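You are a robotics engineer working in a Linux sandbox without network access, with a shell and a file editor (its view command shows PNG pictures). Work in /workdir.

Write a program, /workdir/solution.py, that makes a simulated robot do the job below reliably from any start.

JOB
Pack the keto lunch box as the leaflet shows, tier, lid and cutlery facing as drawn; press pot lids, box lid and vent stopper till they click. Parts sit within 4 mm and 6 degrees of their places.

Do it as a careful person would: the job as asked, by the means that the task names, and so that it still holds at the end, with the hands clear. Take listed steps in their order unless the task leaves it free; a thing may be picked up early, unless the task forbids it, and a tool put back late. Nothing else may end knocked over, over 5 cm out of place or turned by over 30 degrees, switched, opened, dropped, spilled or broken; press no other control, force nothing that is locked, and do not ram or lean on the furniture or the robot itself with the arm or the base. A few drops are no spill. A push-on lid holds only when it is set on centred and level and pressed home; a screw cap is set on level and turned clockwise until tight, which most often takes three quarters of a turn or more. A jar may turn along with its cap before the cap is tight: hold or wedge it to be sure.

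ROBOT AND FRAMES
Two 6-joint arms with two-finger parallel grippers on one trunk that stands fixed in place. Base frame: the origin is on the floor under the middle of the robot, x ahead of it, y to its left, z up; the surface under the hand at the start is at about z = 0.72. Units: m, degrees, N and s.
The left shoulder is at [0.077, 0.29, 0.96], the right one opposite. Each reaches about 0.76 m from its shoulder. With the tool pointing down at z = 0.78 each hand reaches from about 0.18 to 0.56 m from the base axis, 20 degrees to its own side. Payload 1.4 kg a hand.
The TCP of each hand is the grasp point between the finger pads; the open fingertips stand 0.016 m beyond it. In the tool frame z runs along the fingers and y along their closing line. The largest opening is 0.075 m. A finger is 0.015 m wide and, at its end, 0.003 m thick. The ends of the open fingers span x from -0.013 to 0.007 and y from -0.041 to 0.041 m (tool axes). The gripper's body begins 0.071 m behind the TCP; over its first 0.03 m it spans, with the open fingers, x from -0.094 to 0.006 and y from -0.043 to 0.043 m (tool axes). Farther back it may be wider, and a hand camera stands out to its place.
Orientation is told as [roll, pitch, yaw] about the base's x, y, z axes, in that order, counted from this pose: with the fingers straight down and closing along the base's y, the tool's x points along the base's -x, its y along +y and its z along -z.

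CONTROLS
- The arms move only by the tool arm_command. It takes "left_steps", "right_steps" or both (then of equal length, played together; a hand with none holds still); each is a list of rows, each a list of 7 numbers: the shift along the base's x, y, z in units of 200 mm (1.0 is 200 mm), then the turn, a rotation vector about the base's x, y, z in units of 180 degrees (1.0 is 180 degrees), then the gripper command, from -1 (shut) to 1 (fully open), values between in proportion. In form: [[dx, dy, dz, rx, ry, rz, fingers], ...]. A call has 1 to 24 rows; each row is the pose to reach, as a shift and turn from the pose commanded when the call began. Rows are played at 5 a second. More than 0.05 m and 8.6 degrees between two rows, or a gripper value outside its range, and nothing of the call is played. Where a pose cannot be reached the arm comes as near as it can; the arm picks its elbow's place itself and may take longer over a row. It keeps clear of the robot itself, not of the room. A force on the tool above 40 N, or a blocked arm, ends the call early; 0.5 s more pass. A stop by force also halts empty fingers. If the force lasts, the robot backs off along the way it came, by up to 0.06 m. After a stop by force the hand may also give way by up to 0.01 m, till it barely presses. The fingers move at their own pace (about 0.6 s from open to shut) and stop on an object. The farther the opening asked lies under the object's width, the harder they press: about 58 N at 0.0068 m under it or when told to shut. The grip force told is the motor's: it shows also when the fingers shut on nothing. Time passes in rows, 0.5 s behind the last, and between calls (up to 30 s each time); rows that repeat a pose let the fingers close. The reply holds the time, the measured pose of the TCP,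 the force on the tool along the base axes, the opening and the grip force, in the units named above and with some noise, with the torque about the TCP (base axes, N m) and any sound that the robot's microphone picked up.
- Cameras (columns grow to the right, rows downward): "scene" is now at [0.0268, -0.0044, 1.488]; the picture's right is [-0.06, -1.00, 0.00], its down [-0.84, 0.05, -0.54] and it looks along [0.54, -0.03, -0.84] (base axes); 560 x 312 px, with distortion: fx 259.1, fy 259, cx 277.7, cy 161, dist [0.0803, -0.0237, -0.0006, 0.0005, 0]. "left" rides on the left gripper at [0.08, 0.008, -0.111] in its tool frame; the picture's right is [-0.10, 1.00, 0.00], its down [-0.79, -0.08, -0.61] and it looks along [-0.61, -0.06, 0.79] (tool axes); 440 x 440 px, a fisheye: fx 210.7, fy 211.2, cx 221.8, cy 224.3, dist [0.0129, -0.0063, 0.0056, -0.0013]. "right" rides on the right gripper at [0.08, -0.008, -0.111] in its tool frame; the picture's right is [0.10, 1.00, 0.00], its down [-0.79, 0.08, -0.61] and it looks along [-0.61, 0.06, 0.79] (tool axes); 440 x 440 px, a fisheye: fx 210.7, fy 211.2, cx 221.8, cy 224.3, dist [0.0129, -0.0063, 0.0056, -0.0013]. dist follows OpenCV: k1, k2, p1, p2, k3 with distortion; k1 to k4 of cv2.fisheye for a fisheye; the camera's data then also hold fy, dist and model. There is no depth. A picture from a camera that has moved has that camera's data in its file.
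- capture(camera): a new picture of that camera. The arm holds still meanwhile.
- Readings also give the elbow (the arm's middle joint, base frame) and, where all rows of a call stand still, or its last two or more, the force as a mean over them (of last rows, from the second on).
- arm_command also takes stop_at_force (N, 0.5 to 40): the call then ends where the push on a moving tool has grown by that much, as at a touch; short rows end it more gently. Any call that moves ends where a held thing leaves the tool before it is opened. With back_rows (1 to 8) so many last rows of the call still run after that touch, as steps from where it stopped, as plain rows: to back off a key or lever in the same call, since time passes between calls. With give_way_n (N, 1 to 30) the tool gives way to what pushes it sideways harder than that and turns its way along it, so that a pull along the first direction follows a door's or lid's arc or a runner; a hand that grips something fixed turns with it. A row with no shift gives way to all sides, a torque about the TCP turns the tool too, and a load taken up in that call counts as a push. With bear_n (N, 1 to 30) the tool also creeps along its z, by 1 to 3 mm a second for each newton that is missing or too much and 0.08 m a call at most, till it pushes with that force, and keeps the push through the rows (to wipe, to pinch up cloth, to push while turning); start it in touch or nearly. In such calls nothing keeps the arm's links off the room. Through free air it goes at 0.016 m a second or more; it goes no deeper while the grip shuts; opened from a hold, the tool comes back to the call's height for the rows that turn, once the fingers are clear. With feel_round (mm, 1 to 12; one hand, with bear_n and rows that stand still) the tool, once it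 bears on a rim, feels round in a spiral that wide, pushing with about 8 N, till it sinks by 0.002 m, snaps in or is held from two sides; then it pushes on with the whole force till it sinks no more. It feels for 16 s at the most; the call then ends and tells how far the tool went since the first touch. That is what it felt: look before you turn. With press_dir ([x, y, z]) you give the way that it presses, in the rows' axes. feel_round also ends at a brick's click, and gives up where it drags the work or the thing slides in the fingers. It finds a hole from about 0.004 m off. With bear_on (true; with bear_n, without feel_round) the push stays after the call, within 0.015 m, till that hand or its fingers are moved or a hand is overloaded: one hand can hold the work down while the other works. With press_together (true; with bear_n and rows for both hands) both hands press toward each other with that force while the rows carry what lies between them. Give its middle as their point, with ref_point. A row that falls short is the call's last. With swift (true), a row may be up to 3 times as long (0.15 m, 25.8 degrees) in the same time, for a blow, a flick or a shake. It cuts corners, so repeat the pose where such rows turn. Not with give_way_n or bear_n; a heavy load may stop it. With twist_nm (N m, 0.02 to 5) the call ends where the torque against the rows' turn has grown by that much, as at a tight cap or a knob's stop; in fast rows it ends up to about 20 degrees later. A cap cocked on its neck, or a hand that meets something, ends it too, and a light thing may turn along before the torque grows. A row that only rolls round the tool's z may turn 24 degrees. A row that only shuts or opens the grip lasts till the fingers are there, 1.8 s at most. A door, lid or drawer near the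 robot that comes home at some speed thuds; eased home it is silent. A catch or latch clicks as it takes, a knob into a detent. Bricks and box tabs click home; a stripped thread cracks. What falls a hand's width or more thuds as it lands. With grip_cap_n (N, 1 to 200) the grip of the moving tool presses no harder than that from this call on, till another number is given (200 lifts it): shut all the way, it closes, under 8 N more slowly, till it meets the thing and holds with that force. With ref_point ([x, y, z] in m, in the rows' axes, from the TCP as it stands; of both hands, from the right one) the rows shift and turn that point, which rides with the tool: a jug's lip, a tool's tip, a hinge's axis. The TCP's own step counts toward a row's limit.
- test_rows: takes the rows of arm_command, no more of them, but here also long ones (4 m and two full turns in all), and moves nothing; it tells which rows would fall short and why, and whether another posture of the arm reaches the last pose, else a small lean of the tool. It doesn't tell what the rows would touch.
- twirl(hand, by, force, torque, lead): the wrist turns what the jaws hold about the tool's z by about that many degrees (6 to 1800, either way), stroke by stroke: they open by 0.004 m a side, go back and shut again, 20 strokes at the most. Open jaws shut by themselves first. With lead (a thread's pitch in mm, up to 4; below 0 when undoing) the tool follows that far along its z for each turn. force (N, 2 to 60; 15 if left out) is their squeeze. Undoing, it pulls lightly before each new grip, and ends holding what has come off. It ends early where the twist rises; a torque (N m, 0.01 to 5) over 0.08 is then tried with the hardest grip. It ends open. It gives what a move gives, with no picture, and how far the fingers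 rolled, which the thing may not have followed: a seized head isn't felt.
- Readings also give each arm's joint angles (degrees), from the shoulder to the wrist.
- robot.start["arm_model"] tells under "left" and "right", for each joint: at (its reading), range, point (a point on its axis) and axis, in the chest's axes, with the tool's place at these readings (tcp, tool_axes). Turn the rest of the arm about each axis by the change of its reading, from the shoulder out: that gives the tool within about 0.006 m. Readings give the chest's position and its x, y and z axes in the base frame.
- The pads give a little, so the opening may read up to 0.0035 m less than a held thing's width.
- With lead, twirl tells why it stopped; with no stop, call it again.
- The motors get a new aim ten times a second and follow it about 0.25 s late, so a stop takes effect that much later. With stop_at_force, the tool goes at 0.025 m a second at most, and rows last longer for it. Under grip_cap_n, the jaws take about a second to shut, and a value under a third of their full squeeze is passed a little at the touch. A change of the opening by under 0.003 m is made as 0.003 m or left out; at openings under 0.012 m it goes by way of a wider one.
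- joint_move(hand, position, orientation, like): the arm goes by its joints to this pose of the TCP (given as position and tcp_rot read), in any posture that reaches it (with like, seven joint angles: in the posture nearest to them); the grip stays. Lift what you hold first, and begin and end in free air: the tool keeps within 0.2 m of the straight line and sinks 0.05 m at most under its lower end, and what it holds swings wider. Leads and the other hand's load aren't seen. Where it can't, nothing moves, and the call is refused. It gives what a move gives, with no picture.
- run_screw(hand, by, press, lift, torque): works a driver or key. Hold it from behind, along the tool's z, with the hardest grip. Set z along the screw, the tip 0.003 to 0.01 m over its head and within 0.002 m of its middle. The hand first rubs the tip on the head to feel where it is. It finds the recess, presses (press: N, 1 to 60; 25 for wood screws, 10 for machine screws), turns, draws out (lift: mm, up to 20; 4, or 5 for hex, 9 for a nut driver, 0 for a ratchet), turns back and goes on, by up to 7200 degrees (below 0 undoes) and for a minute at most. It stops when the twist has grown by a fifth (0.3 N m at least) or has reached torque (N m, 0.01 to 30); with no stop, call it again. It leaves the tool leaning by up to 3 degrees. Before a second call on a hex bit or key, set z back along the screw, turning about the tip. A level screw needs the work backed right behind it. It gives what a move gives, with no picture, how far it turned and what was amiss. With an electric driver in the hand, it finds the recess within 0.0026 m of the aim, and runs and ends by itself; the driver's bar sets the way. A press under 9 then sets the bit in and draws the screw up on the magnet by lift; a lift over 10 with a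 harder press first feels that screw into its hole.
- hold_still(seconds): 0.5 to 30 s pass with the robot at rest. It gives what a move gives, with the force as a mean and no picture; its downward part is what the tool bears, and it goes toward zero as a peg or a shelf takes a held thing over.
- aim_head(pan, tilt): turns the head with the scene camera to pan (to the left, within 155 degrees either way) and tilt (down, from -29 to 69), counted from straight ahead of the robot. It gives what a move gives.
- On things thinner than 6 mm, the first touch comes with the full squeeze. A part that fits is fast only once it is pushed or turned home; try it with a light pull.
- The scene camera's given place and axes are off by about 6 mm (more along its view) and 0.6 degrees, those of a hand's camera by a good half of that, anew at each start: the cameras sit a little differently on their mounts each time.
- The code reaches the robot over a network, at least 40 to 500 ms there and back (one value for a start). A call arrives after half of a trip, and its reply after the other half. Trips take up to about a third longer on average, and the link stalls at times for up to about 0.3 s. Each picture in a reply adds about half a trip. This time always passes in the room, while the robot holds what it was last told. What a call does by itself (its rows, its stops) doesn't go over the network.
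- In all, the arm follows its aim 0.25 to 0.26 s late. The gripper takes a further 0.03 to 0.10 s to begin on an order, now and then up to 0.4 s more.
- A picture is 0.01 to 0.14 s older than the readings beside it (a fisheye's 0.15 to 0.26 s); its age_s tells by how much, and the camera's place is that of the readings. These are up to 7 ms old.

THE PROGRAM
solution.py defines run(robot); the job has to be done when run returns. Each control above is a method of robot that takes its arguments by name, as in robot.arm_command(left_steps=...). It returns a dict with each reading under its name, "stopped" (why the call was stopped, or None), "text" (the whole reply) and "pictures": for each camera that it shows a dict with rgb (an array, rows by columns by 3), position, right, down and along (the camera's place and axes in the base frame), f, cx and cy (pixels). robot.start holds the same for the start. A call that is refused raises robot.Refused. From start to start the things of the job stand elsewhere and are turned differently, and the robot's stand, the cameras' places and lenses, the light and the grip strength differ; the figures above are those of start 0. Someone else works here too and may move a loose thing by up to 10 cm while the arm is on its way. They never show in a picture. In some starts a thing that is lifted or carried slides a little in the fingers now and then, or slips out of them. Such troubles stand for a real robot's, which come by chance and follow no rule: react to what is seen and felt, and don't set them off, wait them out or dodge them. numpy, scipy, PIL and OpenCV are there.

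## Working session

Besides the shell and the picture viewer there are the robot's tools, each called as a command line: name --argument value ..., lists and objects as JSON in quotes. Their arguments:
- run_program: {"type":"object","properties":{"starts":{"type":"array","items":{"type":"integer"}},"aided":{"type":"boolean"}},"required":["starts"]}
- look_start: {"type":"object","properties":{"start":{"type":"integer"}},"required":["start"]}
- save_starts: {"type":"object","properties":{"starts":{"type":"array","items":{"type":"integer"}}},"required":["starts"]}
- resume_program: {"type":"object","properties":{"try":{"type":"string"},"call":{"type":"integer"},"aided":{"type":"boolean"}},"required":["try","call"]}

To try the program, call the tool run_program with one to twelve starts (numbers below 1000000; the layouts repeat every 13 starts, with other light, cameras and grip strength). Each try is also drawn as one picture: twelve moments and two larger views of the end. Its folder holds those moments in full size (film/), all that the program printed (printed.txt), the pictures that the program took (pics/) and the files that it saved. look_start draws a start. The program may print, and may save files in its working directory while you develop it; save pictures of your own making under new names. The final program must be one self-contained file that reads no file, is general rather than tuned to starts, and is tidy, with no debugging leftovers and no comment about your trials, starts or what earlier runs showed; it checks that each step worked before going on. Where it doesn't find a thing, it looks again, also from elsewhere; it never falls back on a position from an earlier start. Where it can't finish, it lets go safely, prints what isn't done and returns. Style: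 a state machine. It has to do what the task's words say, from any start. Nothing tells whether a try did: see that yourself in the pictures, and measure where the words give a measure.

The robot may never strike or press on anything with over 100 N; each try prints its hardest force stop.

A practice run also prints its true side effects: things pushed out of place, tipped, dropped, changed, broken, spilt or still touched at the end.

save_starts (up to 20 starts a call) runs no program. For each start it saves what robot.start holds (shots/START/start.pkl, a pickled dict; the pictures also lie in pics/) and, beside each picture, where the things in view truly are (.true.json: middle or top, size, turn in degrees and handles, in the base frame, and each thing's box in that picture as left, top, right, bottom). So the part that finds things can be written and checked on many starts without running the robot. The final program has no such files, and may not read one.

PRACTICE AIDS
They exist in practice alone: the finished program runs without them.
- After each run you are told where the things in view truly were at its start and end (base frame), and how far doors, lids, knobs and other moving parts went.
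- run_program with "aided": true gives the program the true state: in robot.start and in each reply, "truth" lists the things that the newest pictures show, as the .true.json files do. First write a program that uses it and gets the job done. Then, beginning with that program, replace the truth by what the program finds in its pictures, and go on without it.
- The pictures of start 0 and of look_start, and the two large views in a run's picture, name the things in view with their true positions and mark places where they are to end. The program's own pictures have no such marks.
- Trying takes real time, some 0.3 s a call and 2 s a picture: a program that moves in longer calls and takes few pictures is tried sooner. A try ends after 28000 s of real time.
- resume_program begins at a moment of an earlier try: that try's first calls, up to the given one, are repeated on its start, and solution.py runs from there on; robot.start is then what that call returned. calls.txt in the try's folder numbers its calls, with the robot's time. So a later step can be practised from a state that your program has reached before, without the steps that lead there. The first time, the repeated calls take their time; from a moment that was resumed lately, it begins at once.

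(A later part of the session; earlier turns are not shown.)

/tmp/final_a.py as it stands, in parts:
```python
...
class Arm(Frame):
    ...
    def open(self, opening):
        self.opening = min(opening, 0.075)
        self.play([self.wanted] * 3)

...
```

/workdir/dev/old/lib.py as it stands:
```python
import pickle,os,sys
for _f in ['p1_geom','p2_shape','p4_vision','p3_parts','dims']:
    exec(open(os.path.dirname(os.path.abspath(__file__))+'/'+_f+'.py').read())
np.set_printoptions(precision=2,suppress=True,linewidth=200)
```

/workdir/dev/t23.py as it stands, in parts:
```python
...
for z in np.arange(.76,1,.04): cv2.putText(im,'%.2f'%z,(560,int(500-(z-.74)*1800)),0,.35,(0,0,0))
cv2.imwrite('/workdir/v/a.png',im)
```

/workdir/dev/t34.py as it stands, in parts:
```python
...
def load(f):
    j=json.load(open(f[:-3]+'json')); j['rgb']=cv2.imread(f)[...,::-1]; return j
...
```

run_program --starts '[74,75,76,77,78,79,80,81,82,83,84,85]'

```text
start 74: the program ran to its end; ended at 2348 s after 780 calls; force stops 0; side effects: none; picture: runs/029_start74/film.png
truly, at the start (base frame, m): upper tier middle [0.56, 0.199, 0.752], turned 1.0 degrees; dip pot middle [0.543, -0.402, 0.748], turned -90.0 degrees; hard boiled egg middle [0.544, -0.25, 0.758], turned -90.0 degrees; hard boiled egg middle [0.543, -0.326, 0.758], turned -90.0 degrees; dip pot middle [0.543, -0.478, 0.748], turned -90.0 degrees; waxed cheese round middle [0.621, -0.251, 0.737], turned -90.0 degrees; waxed cheese round middle [0.62, -0.327, 0.737], turned -90.0 degrees; almond cup middle [0.458, -0.568, 0.742], turned -90.0 degrees; lunch fork middle [0.388, 0.028, 0.739], turned -90.0 degrees; lunch spoon middle [0.388, -0.128, 0.739], turned -90.0 degrees; divider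 middle [0.446, 0.002, 0.758], turned -90.0 degrees; divider middle [0.486, 0.002, 0.758], turned -90.0 degrees; ice pack middle [0.458, -0.45, 0.737], turned 0.0 degrees; egg cradle middle [0.457, -0.288, 0.752], turned 0.0 degrees; olive cup middle [0.538, -0.568, 0.742], turned -90.0 degrees; blueberry cup middle [0.618, -0.569, 0.742], turned -90.0 degrees
truly, at the end (base frame, m): upper tier middle [0.323, -0.377, 0.81], turned -90.0 degrees; lunch fork middle [0.278, -0.376, 0.848], turned -91.0 degrees; lunch spoon middle [0.369, -0.377, 0.848], turned -90.0 degrees; lunch box lid middle [0.323, -0.377, 0.843], turned -90.0 degrees; vent stopper middle [0.323, -0.473, 0.847], turned -150.0 degrees; lunch box middle [0.322, -0.377, 0.756], turned -90.0 degrees; snack board middle [0.538, -0.408, 0.73], turned -90.0 degrees; lid board middle [0.559, 0.293, 0.724], turned -89.0 degrees

start 75: the program ran to its end; ended at 2478 s after 757 calls; force stops 0; side effects: none; picture: runs/029_start75/film.png
truly, at the start (base frame, m): upper tier middle [0.539, 0.214, 0.752], turned 5.0 degrees; dip pot middle [0.56, -0.394, 0.748], turned -90.0 degrees; hard boiled egg middle [0.56, -0.242, 0.758], turned -90.0 degrees; hard boiled egg middle [0.56, -0.318, 0.758], turned -90.0 degrees; dip pot middle [0.56, -0.47, 0.748], turned -90.0 degrees; waxed cheese round middle [0.637, -0.242, 0.737], turned -90.0 degrees; waxed cheese round middle [0.637, -0.318, 0.737], turned -90.0 degrees; almond cup middle [0.475, -0.56, 0.742], turned -90.0 degrees; lunch fork middle [0.388, 0.028, 0.739], turned -90.0 degrees; lunch spoon middle [0.388, -0.128, 0.739], turned -90.0 degrees; divider middle [0.446, 0.002, 0.758], turned -90.0 degrees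; divider middle [0.486, 0.002, 0.758], turned -90.0 degrees; ice pack middle [0.475, -0.442, 0.737], turned 0.0 degrees; egg cradle middle [0.474, -0.28, 0.752], turned 0.0 degrees; olive cup middle [0.555, -0.56, 0.742], turned -90.0 degrees; blueberry cup middle [0.635, -0.56, 0.742], turned -90.0 degrees
truly, at the end (base frame, m): upper tier middle [0.331, -0.374, 0.81], turned -90.0 degrees; lunch fork middle [0.284, -0.373, 0.848], turned -90.0 degrees; lunch spoon middle [0.376, -0.372, 0.848], turned -90.0 degrees; lunch box lid middle [0.331, -0.374, 0.843], turned -90.0 degrees; vent stopper middle [0.331, -0.47, 0.847], turned -150.0 degrees; lunch box middle [0.331, -0.374, 0.756], turned -90.0 degrees; snack board middle [0.555, -0.4, 0.73], turned -90.0 degrees; lid board middle [0.531, 0.308, 0.724], turned -85.0 degrees

start 76: the program ran to its end; ended at 2352 s after 743 calls; force stops 0; side effects: none; picture: runs/029_start76/film.png
truly, at the start (base frame, m): upper tier middle [0.562, 0.21, 0.752], turned -2.0 degrees; dip pot middle [0.56, -0.394, 0.748], turned -90.0 degrees; hard boiled egg middle [0.56, -0.242, 0.758], turned -90.0 degrees; hard boiled egg middle [0.56, -0.318, 0.758], turned -90.0 degrees; dip pot middle [0.56, -0.47, 0.748], turned -90.0 degrees; waxed cheese round middle [0.637, -0.242, 0.737], turned -90.0 degrees; waxed cheese round middle [0.637, -0.318, 0.737], turned -90.0 degrees; almond cup middle [0.475, -0.56, 0.742], turned -90.0 degrees; lunch fork middle [0.388, 0.028, 0.739], turned -90.0 degrees; lunch spoon middle [0.388, -0.128, 0.739], turned -90.0 degrees; divider middle [0.446, 0.002, 0.758], turned -90.0 degrees; divider middle [0.486, 0.002, 0.758], turned -90.0 degrees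; ice pack middle [0.475, -0.442, 0.737], turned 0.0 degrees; egg cradle middle [0.474, -0.28, 0.752], turned 0.0 degrees; olive cup middle [0.555, -0.56, 0.742], turned -90.0 degrees; blueberry cup middle [0.635, -0.56, 0.742], turned -90.0 degrees
truly, at the end (base frame, m): upper tier middle [0.339, -0.379, 0.81], turned -91.0 degrees; lunch fork middle [0.292, -0.378, 0.848], turned -91.0 degrees; lunch spoon middle [0.384, -0.379, 0.848], turned -91.0 degrees; lunch box lid middle [0.339, -0.379, 0.843], turned -91.0 degrees; vent stopper middle [0.337, -0.475, 0.847], turned -139.0 degrees; lunch box middle [0.339, -0.379, 0.756], turned -91.0 degrees; snack board middle [0.555, -0.4, 0.73], turned -90.0 degrees; lid board middle [0.566, 0.304, 0.724], turned -92.0 degrees

start 77: the program ran to its end; ended at 2259 s after 744 calls; force stops 0; side effects: none; picture: runs/029_start77/film.png
truly, at the start (base frame, m): upper tier middle [0.55, 0.204, 0.752], turned -1.0 degrees; dip pot middle [0.566, -0.401, 0.748], turned -91.0 degrees; hard boiled egg middle [0.569, -0.249, 0.758], turned -91.0 degrees; hard boiled egg middle [0.567, -0.325, 0.758], turned -91.0 degrees; dip pot middle [0.564, -0.477, 0.748], turned -91.0 degrees; waxed cheese round middle [0.646, -0.251, 0.737], turned -91.0 degrees; waxed cheese round middle [0.644, -0.327, 0.737], turned -91.0 degrees; almond cup middle [0.478, -0.565, 0.742], turned -91.0 degrees; lunch fork middle [0.388, 0.028, 0.739], turned -90.0 degrees; lunch spoon middle [0.388, -0.128, 0.739], turned -90.0 degrees; divider middle [0.446, 0.002, 0.758], turned -90.0 degrees; divider middle [0.486, 0.002, 0.758], turned -90.0 degrees; ice pack middle [0.48, -0.447, 0.737], turned -1.0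 degrees; egg cradle middle [0.482, -0.285, 0.752], turned -1.0 degrees; olive cup middle [0.558, -0.567, 0.742], turned -91.0 degrees; blueberry cup middle [0.638, -0.568, 0.742], turned -91.0 degrees
truly, at the end (base frame, m): upper tier middle [0.329, -0.377, 0.81], turned -91.0 degrees; lunch fork middle [0.282, -0.375, 0.848], turned -91.0 degrees; lunch spoon middle [0.374, -0.378, 0.848], turned -91.0 degrees; lunch box lid middle [0.329, -0.377, 0.843], turned -91.0 degrees; vent stopper middle [0.326, -0.473, 0.847], turned -139.0 degrees; lunch box middle [0.329, -0.378, 0.756], turned -91.0 degrees; snack board middle [0.561, -0.407, 0.73], turned -91.0 degrees; lid board middle [0.552, 0.298, 0.724], turned -91.0 degrees

start 78: the program ran to its end; ended at 2410 s after 737 calls; force stops 0; side effects: none; picture: runs/029_start78/film.png
truly, at the start (base frame, m): upper tier middle [0.549, 0.213, 0.752], turned -5.0 degrees; dip pot middle [0.56, -0.394, 0.748], turned -90.0 degrees; hard boiled egg middle [0.56, -0.242, 0.758], turned -90.0 degrees; hard boiled egg middle [0.56, -0.318, 0.758], turned -90.0 degrees; dip pot middle [0.56, -0.47, 0.748], turned -90.0 degrees; waxed cheese round middle [0.637, -0.242, 0.737], turned -90.0 degrees; waxed cheese round middle [0.637, -0.318, 0.737], turned -90.0 degrees; almond cup middle [0.475, -0.56, 0.742], turned -90.0 degrees; lunch fork middle [0.388, 0.028, 0.739], turned -90.0 degrees; lunch spoon middle [0.388, -0.128, 0.739], turned -90.0 degrees; divider middle [0.446, 0.002, 0.758], turned -90.0 degrees; divider middle [0.486, 0.002, 0.758], turned -90.0 degrees; ice pack middle [0.475, -0.442, 0.737], turned 0.0 degrees; egg cradle middle [0.474, -0.28, 0.752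], turned 0.0 degrees; olive cup middle [0.555, -0.56, 0.742], turned -90.0 degrees; blueberry cup middle [0.635, -0.56, 0.742], turned -90.0 degrees
truly, at the end (base frame, m): upper tier middle [0.33, -0.378, 0.81], turned -90.0 degrees; lunch fork middle [0.284, -0.377, 0.848], turned -90.0 degrees; lunch spoon middle [0.375, -0.378, 0.848], turned -91.0 degrees; lunch box lid middle [0.33, -0.378, 0.843], turned -91.0 degrees; vent stopper middle [0.329, -0.474, 0.847], turned -138.0 degrees; lunch box middle [0.331, -0.378, 0.756], turned -91.0 degrees; snack board middle [0.555, -0.4, 0.73], turned -90.0 degrees; lid board middle [0.556, 0.306, 0.724], turned -95.0 degrees

start 79: the program ran to its end; ended at 2422 s after 736 calls; force stops 0; side effects: none; picture: runs/029_start79/film.png
truly, at the start (base frame, m): upper tier middle [0.566, 0.215, 0.752], turned -9.0 degrees; dip pot middle [0.56, -0.394, 0.748], turned -90.0 degrees; hard boiled egg middle [0.56, -0.242, 0.758], turned -90.0 degrees; hard boiled egg middle [0.56, -0.318, 0.758], turned -90.0 degrees; dip pot middle [0.56, -0.47, 0.748], turned -90.0 degrees; waxed cheese round middle [0.637, -0.242, 0.737], turned -90.0 degrees; waxed cheese round middle [0.637, -0.318, 0.737], turned -90.0 degrees; almond cup middle [0.475, -0.56, 0.742], turned -90.0 degrees; lunch fork middle [0.388, 0.028, 0.739], turned -90.0 degrees; lunch spoon middle [0.388, -0.128, 0.739], turned -90.0 degrees; divider middle [0.446, 0.002, 0.758], turned -90.0 degrees; divider middle [0.486, 0.002, 0.758], turned -90.0 degrees; ice pack middle [0.475, -0.442, 0.737], turned 0.0 degrees; egg cradle middle [0.474, -0.28, 0.752], turned 0.0 degrees; olive cup middle [0.555, -0.56, 0.742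], turned -90.0 degrees; blueberry cup middle [0.635, -0.56, 0.742], turned -90.0 degrees
truly, at the end (base frame, m): upper tier middle [0.33, -0.379, 0.81], turned -91.0 degrees; lunch fork middle [0.283, -0.377, 0.848], turned -91.0 degrees; lunch spoon middle [0.376, -0.379, 0.848], turned -91.0 degrees; lunch box lid middle [0.33, -0.379, 0.843], turned -91.0 degrees; vent stopper middle [0.329, -0.475, 0.847], turned -139.0 degrees; lunch box middle [0.33, -0.378, 0.756], turned -90.0 degrees; snack board middle [0.555, -0.4, 0.73], turned -90.0 degrees; lid board middle [0.58, 0.308, 0.724], turned -99.0 degrees

start 80: the program ran to its end; ended at 2795 s after 882 calls; force stops 0; side effects: none; picture: runs/029_start80/film.png
truly, at the start (base frame, m): upper tier middle [0.575, 0.214, 0.752], turned 6.0 degrees; dip pot middle [0.56, -0.394, 0.748], turned -90.0 degrees; hard boiled egg middle [0.56, -0.242, 0.758], turned -90.0 degrees; hard boiled egg middle [0.56, -0.318, 0.758], turned -90.0 degrees; dip pot middle [0.56, -0.47, 0.748], turned -90.0 degrees; waxed cheese round middle [0.637, -0.242, 0.737], turned -90.0 degrees; waxed cheese round middle [0.637, -0.318, 0.737], turned -90.0 degrees; almond cup middle [0.475, -0.56, 0.742], turned -90.0 degrees; lunch fork middle [0.388, 0.028, 0.739], turned -90.0 degrees; lunch spoon middle [0.388, -0.128, 0.739], turned -90.0 degrees; divider middle [0.446, 0.002, 0.758], turned -90.0 degrees; divider middle [0.486, 0.002, 0.758], turned -90.0 degrees; ice pack middle [0.475, -0.442, 0.737], turned 0.0 degrees; egg cradle middle [0.474, -0.28, 0.752], turned 0.0 degrees; olive cup middle [0.555, -0.56, 0.742], turned -90.0 degrees; blueberry cup middle [0.635, -0.56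, 0.742], turned -90.0 degrees
truly, at the end (base frame, m): upper tier middle [0.325, -0.374, 0.81], turned -90.0 degrees; lunch fork middle [0.278, -0.373, 0.848], turned -91.0 degrees; lunch spoon middle [0.37, -0.373, 0.848], turned -91.0 degrees; lunch box lid middle [0.325, -0.374, 0.843], turned -91.0 degrees; vent stopper middle [0.322, -0.472, 0.854], turned -32.0 degrees; lunch box middle [0.325, -0.375, 0.756], turned -90.0 degrees; snack board middle [0.555, -0.4, 0.73], turned -90.0 degrees; lid board middle [0.566, 0.308, 0.724], turned -84.0 degrees
may not be home: stopper

start 81: the program ran to its end; ended at 2218 s after 723 calls; force stops 0; side effects: none; picture: runs/029_start81/film.png
truly, at the start (base frame, m): upper tier middle [0.549, 0.196, 0.752], turned -1.0 degrees; dip pot middle [0.56, -0.394, 0.748], turned -90.0 degrees; hard boiled egg middle [0.56, -0.242, 0.758], turned -90.0 degrees; hard boiled egg middle [0.56, -0.318, 0.758], turned -90.0 degrees; dip pot middle [0.56, -0.47, 0.748], turned -90.0 degrees; waxed cheese round middle [0.637, -0.242, 0.737], turned -90.0 degrees; waxed cheese round middle [0.637, -0.318, 0.737], turned -90.0 degrees; almond cup middle [0.475, -0.56, 0.742], turned -90.0 degrees; lunch fork middle [0.388, 0.028, 0.739], turned -90.0 degrees; lunch spoon middle [0.388, -0.128, 0.739], turned -90.0 degrees; divider middle [0.446, 0.002, 0.758], turned -90.0 degrees; divider middle [0.486, 0.002, 0.758], turned -90.0 degrees; ice pack middle [0.475, -0.442, 0.737], turned 0.0 degrees; egg cradle middle [0.474, -0.28, 0.752], turned 0.0 degrees; olive cup middle [0.555, -0.56, 0.742], turned -90.0 degrees; blueberry cup middle [0.635, -0.56, 0.742], turned -90.0 degrees
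truly, at the end (base frame, m): upper tier middle [0.337, -0.365, 0.81], turned -91.0 degrees; lunch fork middle [0.29, -0.365, 0.848], turned -91.0 degrees; lunch spoon middle [0.382, -0.367, 0.848], turned -91.0 degrees; lunch box lid middle [0.337, -0.365, 0.843], turned -91.0 degrees; vent stopper middle [0.335, -0.461, 0.847], turned -140.0 degrees; lunch box middle [0.337, -0.365, 0.756], turned -91.0 degrees; snack board middle [0.555, -0.4, 0.73], turned -90.0 degrees; lid board middle [0.55, 0.29, 0.724], turned -91.0 degrees

start 82: the program ran to its end; ended at 2540 s after 828 calls; force stops 0; side effects: none; picture: runs/029_start82/film.png
truly, at the start (base frame, m): upper tier middle [0.543, 0.211, 0.752], turned -5.0 degrees; dip pot middle [0.551, -0.397, 0.748], turned -90.0 degrees; hard boiled egg middle [0.551, -0.245, 0.758], turned -90.0 degrees; hard boiled egg middle [0.551, -0.321, 0.758], turned -90.0 degrees; dip pot middle [0.551, -0.473, 0.748], turned -90.0 degrees; waxed cheese round middle [0.628, -0.245, 0.737], turned -90.0 degrees; waxed cheese round middle [0.628, -0.321, 0.737], turned -90.0 degrees; almond cup middle [0.465, -0.563, 0.742], turned -90.0 degrees; lunch fork middle [0.388, 0.028, 0.739], turned -90.0 degrees; lunch spoon middle [0.388, -0.128, 0.739], turned -90.0 degrees; divider middle [0.446, 0.002, 0.758], turned -90.0 degrees; divider middle [0.486, 0.002, 0.758], turned -90.0 degrees; ice pack middle [0.466, -0.445, 0.737], turned 0.0 degrees; egg cradle middle [0.465, -0.283, 0.752], turned 0.0 degrees; olive cup middle [0.545, -0.563, 0.742], turned -90.0 degrees; blueberry cup middle [0.625, -0.563, 0.742], turned -90.0 degrees
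truly, at the end (base frame, m): upper tier middle [0.335, -0.374, 0.81], turned -90.0 degrees; lunch fork middle [0.288, -0.373, 0.848], turned -91.0 degrees; lunch spoon middle [0.38, -0.374, 0.848], turned -91.0 degrees; lunch box lid middle [0.335, -0.374, 0.843], turned -91.0 degrees; vent stopper middle [0.334, -0.47, 0.847], turned -151.0 degrees; lunch box middle [0.334, -0.374, 0.756], turned -90.0 degrees; snack board middle [0.546, -0.403, 0.73], turned -90.0 degrees; lid board middle [0.551, 0.305, 0.724], turned -95.0 degrees

start 83: the program ran to its end; ended at 2834 s after 868 calls; force stops 1, the hardest at 40 N; side effects: none; picture: runs/029_start83/film.png
truly, at the start (base frame, m): upper tier middle [0.579, 0.209, 0.752], turned 4.0 degrees; dip pot middle [0.56, -0.394, 0.748], turned -90.0 degrees; hard boiled egg middle [0.56, -0.242, 0.758], turned -90.0 degrees; hard boiled egg middle [0.56, -0.318, 0.758], turned -90.0 degrees; dip pot middle [0.56, -0.47, 0.748], turned -90.0 degrees; waxed cheese round middle [0.637, -0.242, 0.737], turned -90.0 degrees; waxed cheese round middle [0.637, -0.318, 0.737], turned -90.0 degrees; almond cup middle [0.475, -0.56, 0.742], turned -90.0 degrees; lunch fork middle [0.388, 0.028, 0.739], turned -90.0 degrees; lunch spoon middle [0.388, -0.128, 0.739], turned -90.0 degrees; divider middle [0.446, 0.002, 0.758], turned -90.0 degrees; divider middle [0.486, 0.002, 0.758], turned -90.0 degrees; ice pack middle [0.475, -0.442, 0.737], turned 0.0 degrees; egg cradle middle [0.474, -0.28, 0.752], turned 0.0 degrees; olive cup middle [0.555, -0.56, 0.742], turned -90.0 degrees; blueberry cup middle [0.635, -0.56, 0.742], turned -90.0 degrees
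truly, at the end (base frame, m): upper tier middle [0.327, -0.362, 0.81], turned -91.0 degrees; lunch fork middle [0.28, -0.361, 0.848], turned -91.0 degrees; lunch spoon middle [0.372, -0.362, 0.848], turned -91.0 degrees; lunch box lid middle [0.327, -0.362, 0.843], turned -91.0 degrees; vent stopper middle [0.325, -0.458, 0.847], turned -138.0 degrees; lunch box middle [0.328, -0.363, 0.756], turned -91.0 degrees; snack board middle [0.555, -0.4, 0.73], turned -90.0 degrees; lid board middle [0.572, 0.303, 0.724], turned -86.0 degrees

start 84: the program ran to its end; ended at 2413 s after 766 calls; force stops 0; side effects: none; picture: runs/029_start84/film.png
truly, at the start (base frame, m): upper tier middle [0.52, 0.214, 0.752], turned -7.0 degrees; dip pot middle [0.553, -0.399, 0.748], turned -91.0 degrees; hard boiled egg middle [0.556, -0.247, 0.758], turned -91.0 degrees; hard boiled egg middle [0.554, -0.323, 0.758], turned -91.0 degrees; dip pot middle [0.551, -0.475, 0.748], turned -91.0 degrees; waxed cheese round middle [0.633, -0.249, 0.737], turned -91.0 degrees; waxed cheese round middle [0.631, -0.325, 0.737], turned -91.0 degrees; almond cup middle [0.464, -0.563, 0.742], turned -91.0 degrees; lunch fork middle [0.388, 0.028, 0.739], turned -90.0 degrees; lunch spoon middle [0.388, -0.128, 0.739], turned -90.0 degrees; divider middle [0.446, 0.003, 0.758], turned -90.0 degrees; divider middle [0.486, 0.003, 0.758], turned -90.0 degrees; ice pack middle [0.466, -0.445, 0.737], turned -1.0 degrees; egg cradle middle [0.469, -0.283, 0.752], turned -1.0 degrees; olive cup middle [0.544, -0.565, 0.742], turned -91.0 degrees; blueberry cup middle [0.623, -0.567, 0.742], turned -91.0 degrees
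truly, at the end (base frame, m): upper tier middle [0.333, -0.376, 0.81], turned -90.0 degrees; lunch fork middle [0.286, -0.375, 0.848], turned -90.0 degrees; lunch spoon middle [0.378, -0.376, 0.848], turned -90.0 degrees; lunch box lid middle [0.333, -0.376, 0.843], turned -90.0 degrees; vent stopper middle [0.332, -0.472, 0.847], turned -138.0 degrees; lunch box middle [0.333, -0.377, 0.756], turned -90.0 degrees; snack board middle [0.547, -0.405, 0.73], turned -91.0 degrees; lid board middle [0.531, 0.308, 0.724], turned -97.0 degrees

start 85: the program ran to its end; ended at 2293 s after 728 calls; force stops 0; side effects: none; picture: runs/029_start85/film.png
truly, at the start (base frame, m): upper tier middle [0.579, 0.208, 0.752], turned -2.0 degrees; dip pot middle [0.56, -0.394, 0.748], turned -90.0 degrees; hard boiled egg middle [0.56, -0.242, 0.758], turned -90.0 degrees; hard boiled egg middle [0.56, -0.318, 0.758], turned -90.0 degrees; dip pot middle [0.56, -0.47, 0.748], turned -90.0 degrees; waxed cheese round middle [0.637, -0.242, 0.737], turned -90.0 degrees; waxed cheese round middle [0.637, -0.318, 0.737], turned -90.0 degrees; almond cup middle [0.475, -0.56, 0.742], turned -90.0 degrees; lunch fork middle [0.388, 0.028, 0.739], turned -90.0 degrees; lunch spoon middle [0.388, -0.128, 0.739], turned -90.0 degrees; divider middle [0.446, 0.002, 0.758], turned -90.0 degrees; divider middle [0.486, 0.002, 0.758], turned -90.0 degrees; ice pack middle [0.475, -0.442, 0.737], turned 0.0 degrees; egg cradle middle [0.474, -0.28, 0.752], turned 0.0 degrees; olive cup middle [0.555, -0.56, 0.742], turned -90.0 degrees; blueberry cup middle [0.635, -0.56, 0.742], turned -90.0 degrees
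truly, at the end (base frame, m): upper tier middle [0.338, -0.373, 0.81], turned -90.0 degrees; lunch fork middle [0.291, -0.373, 0.848], turned -90.0 degrees; lunch spoon middle [0.383, -0.372, 0.848], turned -90.0 degrees; lunch box lid middle [0.338, -0.373, 0.843], turned -90.0 degrees; vent stopper middle [0.338, -0.469, 0.847], turned -138.0 degrees; lunch box middle [0.337, -0.372, 0.756], turned -90.0 degrees; snack board middle [0.555, -0.4, 0.73], turned -90.0 degrees
```

```bash
cd /workdir; ls runs/029_start80 | head; ls runs/029_start80/pics | wc -l; ls runs/029_start80/pics | tail -5; sed -n '640,800p' runs/029_start80/calls.txt | cut -c1-150 | awk 'NR%1==0' | head -30; grep -n -i "click\|stop\|thud\|pop" runs/029_start80/calls.txt | cut -c1-200 | head -20
```

```text
calls.txt
film
film.png
pics
printed.txt
solution.py
612
941_right.png
946_right.json
946_right.png
949_right.json
949_right.png
640 2036.5 s arm_command
641 2036.8 s capture
642 2038.6 s arm_command
643 2039.5 s arm_command
644 2041.1 s arm_command
645 2046.7 s arm_command
646 2047.9 s arm_command
647 2048.1 s capture
648 2054.2 s arm_command
649 2057.2 s arm_command
650 2057.4 s capture
651 2063.0 s arm_command
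652 2063.3 s capture
653 2068.3 s arm_command
654 2068.5 s capture
655 2070.7 s arm_command
656 2076.2 s arm_command
657 2076.5 s capture
658 2082.4 s arm_command
659 2087.9 s arm_command
660 2089.9 s arm_command
661 2091.8 s arm_command
662 2093.8 s arm_command
663 2095.8 s arm_command
664 2097.7 s arm_command
665 2098.0 s capture
666 2103.8 s arm_command
667 2106.0 s arm_command
668 2106.2 s capture
669 2110.6 s arm_command
```

View /workdir/runs/029_start80/film.png

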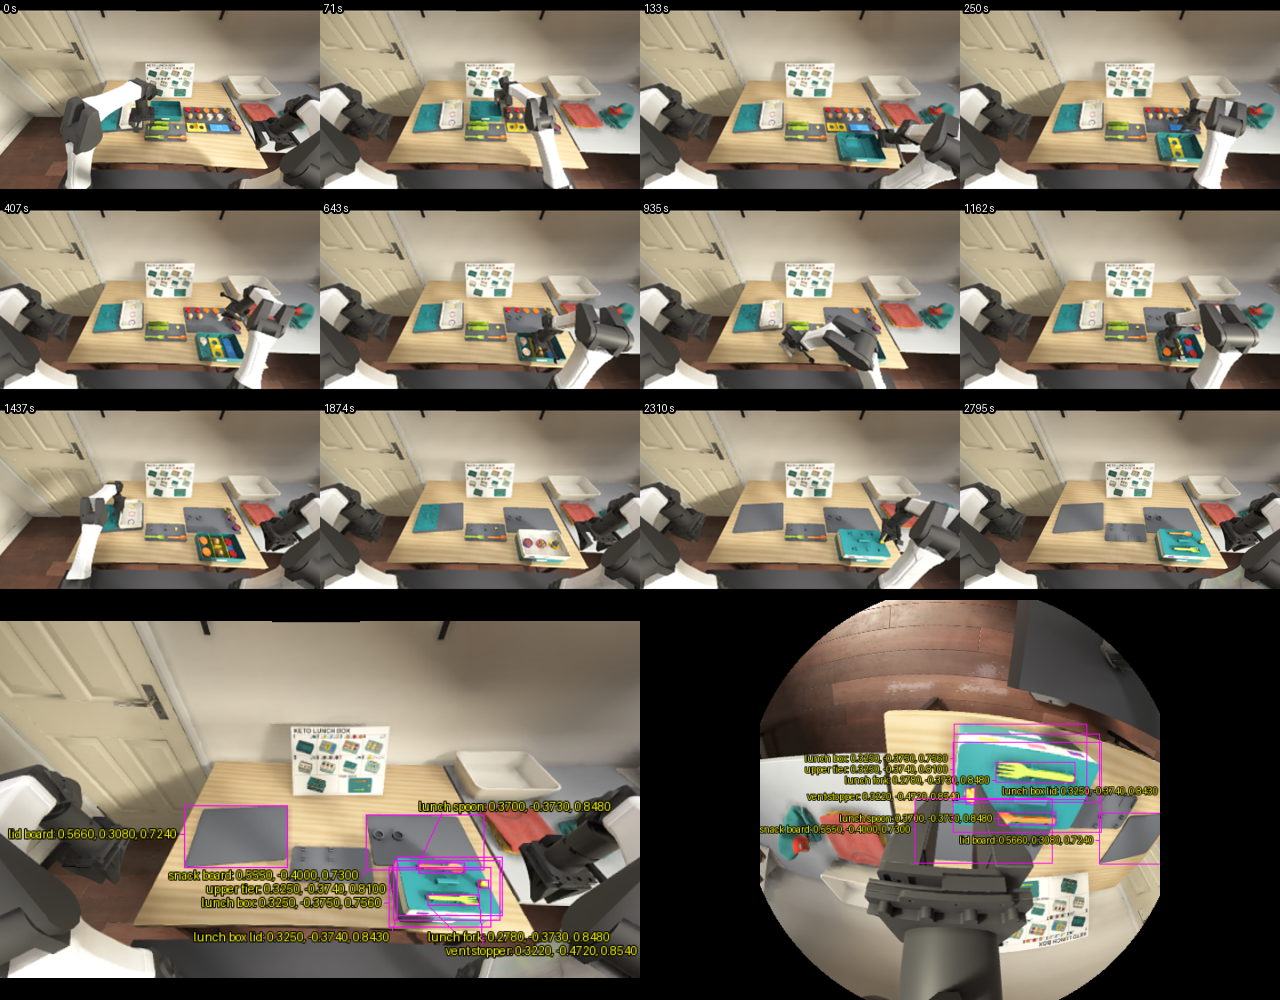

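```bash
cd /workdir && awk '$4=="capture"{printf "%s:%s ", $1,$2}' runs/029_start80/calls.txt | tr ' ' '\n' | tail -110 | tr '\n' ' '; echo; python3 - <<'P'
import glob,json,os
fs=sorted(glob.glob('runs/029_start80/pics/*.json'))
import numpy as np
for f in fs[-95:]:
    d=json.load(open(f)); 
    print(os.path.basename(f)[:-5],np.round(np.array(d['position'])*1e3).astype(int),np.round(d['along'],2),end=' | ')
P
cat dev/lib.py
```

```text
561:1782.2 565:1792.4 568:1800.2 570:1805.7 574:1823.4 580:1852.3 585:1862.6 587:1868.0 590:1878.4 591:1878.7 593:1885.0 597:1898.9 600:1906.7 602:1912.6 605:1924.3 607:1930.5 612:1941.1 615:1952.8 617:1959.1 620:1967.6 623:1975.4 625:1981.4 629:1999.3 631:2005.6 633:2011.8 635:2017.9 637:2024.1 639:2030.5 641:2036.8 647:2048.1 650:2057.4 652:2063.3 654:2068.5 657:2076.5 665:2098.0 668:2106.2 670:2110.9 674:2128.4 676:2134.9 678:2141.4 680:2148.0 682:2154.6 684:2161.2 689:2175.7 694:2194.6 696:2201.3 698:2208.0 700:2214.4 702:2221.1 704:2227.8 710:2239.5 712:2244.3 714:2251.1 716:2259.1 718:2265.3 721:2273.4 725:2290.7 727:2297.3 729:2304.0 731:2310.7 733:2317.3 735:2324.1 740:2338.4 745:2357.3 747:2364.0 749:2370.8 751:2377.5 753:2384.2 755:2390.9 757:2397.3 763:2409.0 765:2414.2 767:2420.5 769:2429.7 771:2435.9 774:2444.0 779:2466.9 781:2473.6 783:2480.3 785:2486.9 787:2493.4 789:2500.0 794:2514.5 799:2533.4 801:2540.1 803:2546.7 805:2553.3 807:2559.9 809:2566.6 815:2577.8 817:2582.9 819:2589.7 821:2595.8 823:2602.0 827:2612.1 830:2620.1 832:2623.9 837:2647.4 839:2654.2 844:2664.6 847:2674.6 850:2684.9 852:2691.2 860:2723.5 863:2731.6 866:2738.7 869:2751.1 873:2768.8 878:2779.3 881:2789.3 
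668_left [270 119 853] [-0.04 -0.76 -0.65] | 673_left [268 128 973] [-0.05 -0.74 -0.67] | 676_right [ 294  -28 1000] [-0.12  0.55 -0.83] | 678_right [294 -26 892] [-0.11  0.54 -0.83] | 681_right [294 -26 870] [-0.12  0.54 -0.83] | 685_right [295 -29 996] [-0.14  0.51 -0.85] | 687_right [ 284 -441  993] [-0.12  0.56 -0.82] | 691_right [ 343 -443  981] [-0.12  0.56 -0.82] | 693_right [ 344 -443  981] [-0.12  0.56 -0.82] | 695_right [ 343 -443  982] [-0.12  0.56 -0.82] | 697_right [ 343 -444  972] [-0.12  0.56 -0.82] | 699_right [ 343 -443  970] [-0.12  0.57 -0.82] | 701_right [ 343 -443  969] [-0.12  0.57 -0.81] | 703_right [ 342 -443  966] [-0.13  0.57 -0.81] | 709_right [ 340 -444 1008] [-0.13  0.56 -0.82] | 712_right [ 292 -319 1011] [ 0.29 -0.5  -0.81] | 714_right [ 396 -186 1002] [ 0.63  0.33 -0.7 ] | 716_right [ 385 -170 1016] [ 0.52  0.29 -0.8 ] | 719_right [ 392 -163  873] [ 0.51  0.29 -0.81] | 728_right [ 395 -163  858] [ 0.52  0.29 -0.81] | 731_right [ 371 -174 1019] [ 0.48  0.28 -0.83] | 733_right [ 254 -441 1024] [ 0.53 -0.21 -0.82] | 737_right [ 254 -442  995] [ 0.54 -0.21 -0.81] | 739_right [ 254 -441  983] [ 0.55 -0.22 -0.8 ] | 741_right [ 255 -441  975] [ 0.54 -0.21 -0.81] | 743_right [ 255 -441  975] [ 0.54 -0.21 -0.81] | 745_right [ 255 -442  974] [ 0.54 -0.21 -0.81] | 747_right [ 255 -442  974] [ 0.54 -0.21 -0.82] | 752_left [324   2 969] [ 0.1  -0.97 -0.2 ] | 758_right [ 254 -442  995] [ 0.54 -0.21 -0.81] | 760_right [ 256 -440  985] [ 0.55 -0.22 -0.81] | 762_right [ 256 -440  975] [ 0.54 -0.21 -0.81] | 764_right [ 256 -441  975] [ 0.54 -0.21 -0.81] | 766_right [ 256 -441  974] [ 0.54 -0.21 -0.81] | 768_right [ 255 -441  974] [ 0.54 -0.21 -0.82] | 774_right [ 255 -439 1008] [ 0.52 -0.2  -0.83] | 776_right [ 308 -407 1010] [ 0.13 -0.56 -0.82] | 778_right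 [ 270 -504 1009] [ 0.52  0.27 -0.81] | 780_right [ 255 -440 1014] [ 0.54 -0.2  -0.82] | 782_right [ 254 -442  992] [ 0.54 -0.21 -0.81] | 785_right [ 254 -442  980] [ 0.54 -0.22 -0.82] | 789_right [ 254 -440  991] [ 0.54 -0.21 -0.82] | 791_right [ 255 -440  982] [ 0.54 -0.22 -0.81] | 793_right [ 255 -442  978] [ 0.55 -0.22 -0.81] | 796_right [ 267 -449  985] [ 0.48 -0.18 -0.86] | 798_right [ 268 -449  984] [ 0.47 -0.18 -0.86] | 800_right [ 267 -450  983] [ 0.47 -0.17 -0.87] | 805_left [324   3 964] [ 0.1  -0.97 -0.21] | 810_right [ 268 -449  995] [ 0.48 -0.17 -0.86] | 812_right [ 267 -448  997] [ 0.48 -0.18 -0.86] | 814_right [ 267 -448  988] [ 0.48 -0.18 -0.86] | 816_right [ 268 -449  986] [ 0.48 -0.18 -0.86] | 818_right [ 267 -449  985] [ 0.48 -0.18 -0.86] | 820_right [ 267 -450  984] [ 0.48 -0.18 -0.86] | 822_right [ 267 -449  983] [ 0.47 -0.18 -0.86] | 828_right [ 265 -449 1017] [ 0.45 -0.17 -0.88] | 830_right [ 308 -407 1012] [ 0.14 -0.56 -0.82] | 832_right [ 270 -503 1009] [ 0.52  0.27 -0.81] | 834_right [ 264 -412 1008] [ 0.46 -0.4  -0.79] | 837_right [ 258 -409  983] [ 0.49 -0.45 -0.75] | 840_right [ 256 -404  966] [ 0.5  -0.47 -0.72] | 845_right [ 258 -443  994] [ 0.51 -0.19 -0.84] | 847_right [ 259 -443  982] [ 0.52 -0.19 -0.83] | 849_right [ 258 -445  979] [ 0.52 -0.19 -0.83] | 851_right [ 259 -445  979] [ 0.51 -0.19 -0.84] | 853_right [ 260 -445  978] [ 0.51 -0.19 -0.84] | 855_right [ 260 -446  977] [ 0.5  -0.19 -0.84] | 860_left [322   3 966] [ 0.1  -0.97 -0.21] | 865_right [ 259 -444  992] [ 0.51 -0.19 -0.84] | 867_right [ 259 -443  983] [ 0.52 -0.2  -0.83] | 869_right [ 259 -444  979] [ 0.51 -0.2  -0.83] | 871_right [ 260 -444  979] [ 0.51 -0.2  -0.84] | 873_right [ 260 -445  978] [ 0.51 -0.19 -0.84] | 876_right [ 259 -445  977] [ 0.51 -0.19 -0.84] | 882_right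 [ 259 -444 1013] [ 0.49 -0.18 -0.85] | 884_right [ 308 -406 1011] [ 0.14 -0.56 -0.82] | 886_right [ 271 -502 1009] [ 0.52  0.28 -0.81] | 888_right [ 405 -197 1010] [-0.11  0.61 -0.79] | 890_right [ 405 -195  879] [-0.12  0.6  -0.79] | 894_right [ 406 -195  861] [-0.12  0.6  -0.79] | 897_right [ 404 -196 1000] [-0.14  0.59 -0.79] | 899_right [ 390 -438 1003] [-0.12  0.62 -0.78] | 904_right [ 388 -440  979] [-0.11  0.62 -0.77] | 906_right [ 388 -439  966] [-0.12  0.63 -0.77] | 911_right [ 387 -439  999] [-0.14  0.63 -0.77] | 914_right [ 333 -318 1012] [ 0.33 -0.48 -0.81] | 917_right [ 396  -63 1010] [-0.1   0.66 -0.75] | 919_right [406 -47 876] [-0.11  0.66 -0.74] | 928_right [407 -49 857] [-0.11  0.65 -0.75] | 931_right [ 397  -62 1000] [-0.13  0.64 -0.76] | 934_right [ 298 -448 1002] [-0.1   0.68 -0.73] | 937_right [ 295 -449  973] [-0.11  0.68 -0.72] | 941_right [ 295 -449  960] [-0.11  0.68 -0.72] | 946_right [ 293 -449  996] [-0.12  0.68 -0.72] | 949_right [ 245 -315 1012] [ 0.28 -0.52 -0.81] | import pickle,os,sys,glob,time,json
for _f in sorted(glob.glob(os.environ.get('SRC','/workdir/src')+'/[0-8]*.py')): exec(compile(open(_f).read().replace('surprise=surprise)','surprise=surprise,rim=rim,share=share)'),_f,'exec'))
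np.set_printoptions(precision=2,suppress=True,linewidth=200)
def draw(pic,rim,s=2):
    im=cv2.resize(pic.rgb[...,::-1].clip(0,255).astype(np.uint8),None,fx=s,fy=s,interpolation=cv2.INTER_CUBIC)
    for p,w in zip(rim.pixel,getattr(rim,'share',np.ones(len(rim.pixel)))): cv2.circle(im,tuple(int(v) for v in ((p+.5)*s-.5)*16),12,(0,255,0) if w>.5 else (0,0,255),-1,cv2.LINE_AA,4)
    return im
def montage(ims,n,name='a'):
    ims=list(ims)+[ims[0]*0]*(-len(ims)%n); cv2.imwrite(f'/workdir/v/{name}.png',np.vstack([np.hstack(ims[i:i+n]) for i in range(0,len(ims),n)]))
NAMES={'upper tier':'tier','dip pot':'pot','hard boiled egg':'egg','waxed cheese round':'cheese','lunch fork':'fork','lunch spoon':'spoon','egg cradle':'cradle'}
def truth_list(things):
    return [(NAMES.get(t['name'],t['name']),pose([*t['centre'][:2],t['foot_top_z'][0]],yaw=t['yaw'])) for t in things]
def true_world(i):
    O=[]
    for f in sorted(glob.glob(f'/workdir/shots/{i%13}/pics/*.true.json')):
        for n,T in truth_list(json.load(open(f))['things']):
            if not any(n==m and norm(T[:3,3]-U[:3,3])<.01 for m,U in O): O.append((n,T))
    d=dict(O); R=d['cradle']@pose([-.474,.28,0]); Tt=d['tier']
    return O+[('box',pose([.6053,-.0498,.72],yaw=-90)),('lid',Tt@pose([0,.1886,0])),('pot lid',R@pose([.6365,-.394,0])),('pot lid',R@pose([.6365,-.47,0])),('stopper',pose([.4645,-.1403,.728])),
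      ('right tray',R@pose([.5543,-.4,-.008])),('middle tray',pose([.435,-.0506,.72])),('left tray',Tt@pose([0,.094,-.008]))]
def load_pics(d):
    out=[]
    for f in sorted(glob.glob(f'/workdir/runs/{d}/pics/*.png'),key=lambda f:(int(os.path.basename(f).split('_')[0]),f)):
        if not os.path.exists(f[:-3]+'json'): continue
        j=json.load(open(f[:-3]+'json')); j['rgb']=cv2.imread(f)[...,::-1]; b=os.path.basename(f)[:-4].split('_'); j['call']=int(b[0]); j['cam']=b[1]; out.append(j)
    return out
def start_of(i):
    class Rb: start=pickle.load(open(f'/workdir/shots/{i}/start.pkl','rb'))
    return Rb
def replay(run,i,extra=None):
    """EKF over a recorded tour; gives views with per-picture refitted poses of the things in the camera's frame"""
    B=Belief(); arms={h:Arm(B,start_of(i),h) for h in('left','right')}; things=[]
    for a in arms.values(): a.limits[2,0]=0.05
    for n,T in true_world(i):
        if 'tray' in n: continue
        t=Thing(B,n,SHAPES[n]); s=spread(3,.3,.1,1) if n in('box','lid','pot lid','stopper') else spread(.4,.3,.1,.3)
        if n=='divider': s=np.array([.001,.002,.0003,.06,.002,.01])
        t.put(None,T,s); things.append(t)
    views=[]; pics=load_pics(run); light={}
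    for p in pics:
        if p['cam']=='scene': continue
        light.setdefault(p['cam'],Picture(p).table_light())
    for p in pics:
        if p['cam']=='scene': continue
        a=arms[p['cam']]; pic=Picture(p,light[p['cam']]); T=pic.camera@inv(a.mount)
        e=a.errors.copy(); a.errors=e*0; q=a.posture(T); a.errors=e
        if q is None: q=a.inverse(T,a.joints)[0]
        a.wanted=q; a.arrive(T,q)
        before=a.camera.pose
        B.observe(pic,a.camera,things+a.fingers)
        views.append(dict(p=p,pic=pic,cam=p['cam'],call=p['call'],C=a.camera.pose,tool=a.pose,rim=B.rim,jump=untwist(inv(before)@a.camera.pose),
                          seen={k:(t.shown,round(t.match,2)) for k,t in enumerate(things) if t.shown>=10},rel=[inv(a.camera.pose)@t.pose for t in things]))
    return B,arms,things,views
def ortho(v,k,area,z,s=6,axes=(0,1,2)):
    T=v['rel'][k]; x=np.arange(area[0],area[1],1/s); y=np.arange(area[3],area[2],-1/s)
    P=np.zeros((len(y),len(x),3)); P[...,axes[0]]=x; P[...,axes[1]]=y[:,None]; P[...,axes[2]]=z
    Q=apply(T,P*MM); px=v['pic'].project(Q); im=v['pic'].sample(px); ok=v['pic'].shows(px)&(Q[...,2]>0)
    return im*ok[...,None]
def grid(im,area,s=6,step=10,gain=1.0):
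    im=np.ascontiguousarray((im*gain)[...,::-1].clip(0,255).astype(np.uint8)); o=im.copy()
    for x in range(int(np.ceil(area[0]/step))*step,int(area[1])+1,step):
        u=int((x-area[0])*s); cv2.line(o,(u,0),(u,im.shape[0]),(255,255,255),1); cv2.putText(im,str(x),(u+2,10),0,.35,(0,255,255))
    for y in range(int(np.ceil(area[2]/step))*step,int(area[3])+1,step):
        u=int((area[3]-y)*s); cv2.line(o,(0,u),(im.shape[1],u),(255,255,255),1); cv2.putText(im,str(y),(2,u-2),0,.35,(0,255,255))
    return cv2.addWeighted(im,.85,o,.15,0)
def load_views():
    V=pickle.load(open('/workdir/dev/views.pkl','rb'))
    for v in V: v['pic']=Picture(v['p'],v['light'])
    return V
def best_views(V,name,point,n,normal=Z,minmatch=.6,hide=True):
    R=[]
    for v in V:
        for k,nm in enumerate(v['names']):
            if nm!=name or v['match'][k]<minmatch: continue
            Q=apply(v['rel'][k],np.array(point)*MM); eye=inv(v['rel'][k])[:3,3]
            if not v['pic'].shows(v['pic'].project(Q)) or Q[2]<0: continue
            if hide and any(SHAPES[m].hides(inv(T)[:3,3],apply(inv(T),Q[None]),-.001)[0] for m,T in zip(v['names'],v['rel'])): continue
            R.append((dot(unit(eye-np.array(point)*MM),normal)/norm(Q)**2,v,k))
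    R.sort(key=lambda r:-r[0]); return [(v,k) for _,v,k in R[:n]]
class Tape:
    class Refused(Exception): pass
    def __init__(s,run): s.start,s.tape=pickle.load(open(f'/workdir/runs/{run}/tape.pkl','rb')); s.n=0
    def __getattr__(s,name):
        def call(**k):
            while s.tape[s.n][0]!=name:
                if name=='arm_command': return s.last
                s.n+=1
            s.n+=1; r=s.tape[s.n-1][2]
            if name=='arm_command': s.last=r
            return r
        return call
OFFLINE=True; OPT={}
_h=open('/workdir/dev/hook.py').read(); exec(_h[_h.index('import io,zlib'):_h.index('_cap=Bench')])
class Spy: pass
_L={}
def look_at(run,call):
    d=glob.glob(f'/workdir/runs/{run}*')[0]; r=loads(open(d+f'/l{call:04d}.pkl','rb').read()); b=r[0].bench
    for t in b.things: t.props=getattr(t,'props',[])
    cam=next((s for s,a in b.arms.items() if a.camera is b.camera),'scene')
    if (d,cam) not in _L and os.path.exists(f'{d}/pics/000_{cam}.png'):
        j=json.load(open(f'{d}/pics/000_{cam}.json')); j['rgb']=cv2.imread(f'{d}/pics/000_{cam}.png')[...,::-1]; _L[d,cam]=Picture(j).table_light()
    if (d,cam) in _L: p=b.picture; p.light=_L[d,cam]; p.rgb=np.minimum(p.raw/np.float32(p.light),np.float32(255/np.max(p.light)))
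    return r
```

```bash
cd /workdir && cat > dev/mont.py <<'P'
# mont.py run n x0 y0 x1 y1 scale pics...
import sys,cv2,numpy as np,glob
run=sys.argv[1]; n,x0,y0,x1,y1=map(int,sys.argv[2:7]); s=float(sys.argv[7]); ims=[]
for k in sys.argv[8:]:
    f=glob.glob(f'/workdir/runs/{run}/pics/{int(k):03d}_*.png')[0]
    im=cv2.resize(cv2.imread(f)[y0:y1,x0:x1],None,fx=s,fy=s,interpolation=cv2.INTER_CUBIC); cv2.putText(im,k,(3,14),0,.5,(255,255,255)); ims.append(im)
ims+=[ims[0]*0]*(-len(ims)%n); cv2.imwrite('/workdir/v/a.png',np.vstack([np.hstack(ims[i:i+n]) for i in range(0,len(ims),n)]))
P
python3 dev/mont.py 029_start80 5 160 150 290 270 2.2 719 728 731 737 739 741 747 758 760 768 774 776 778 782 785 789 793 796 800 822
```

```text
(no output)
```

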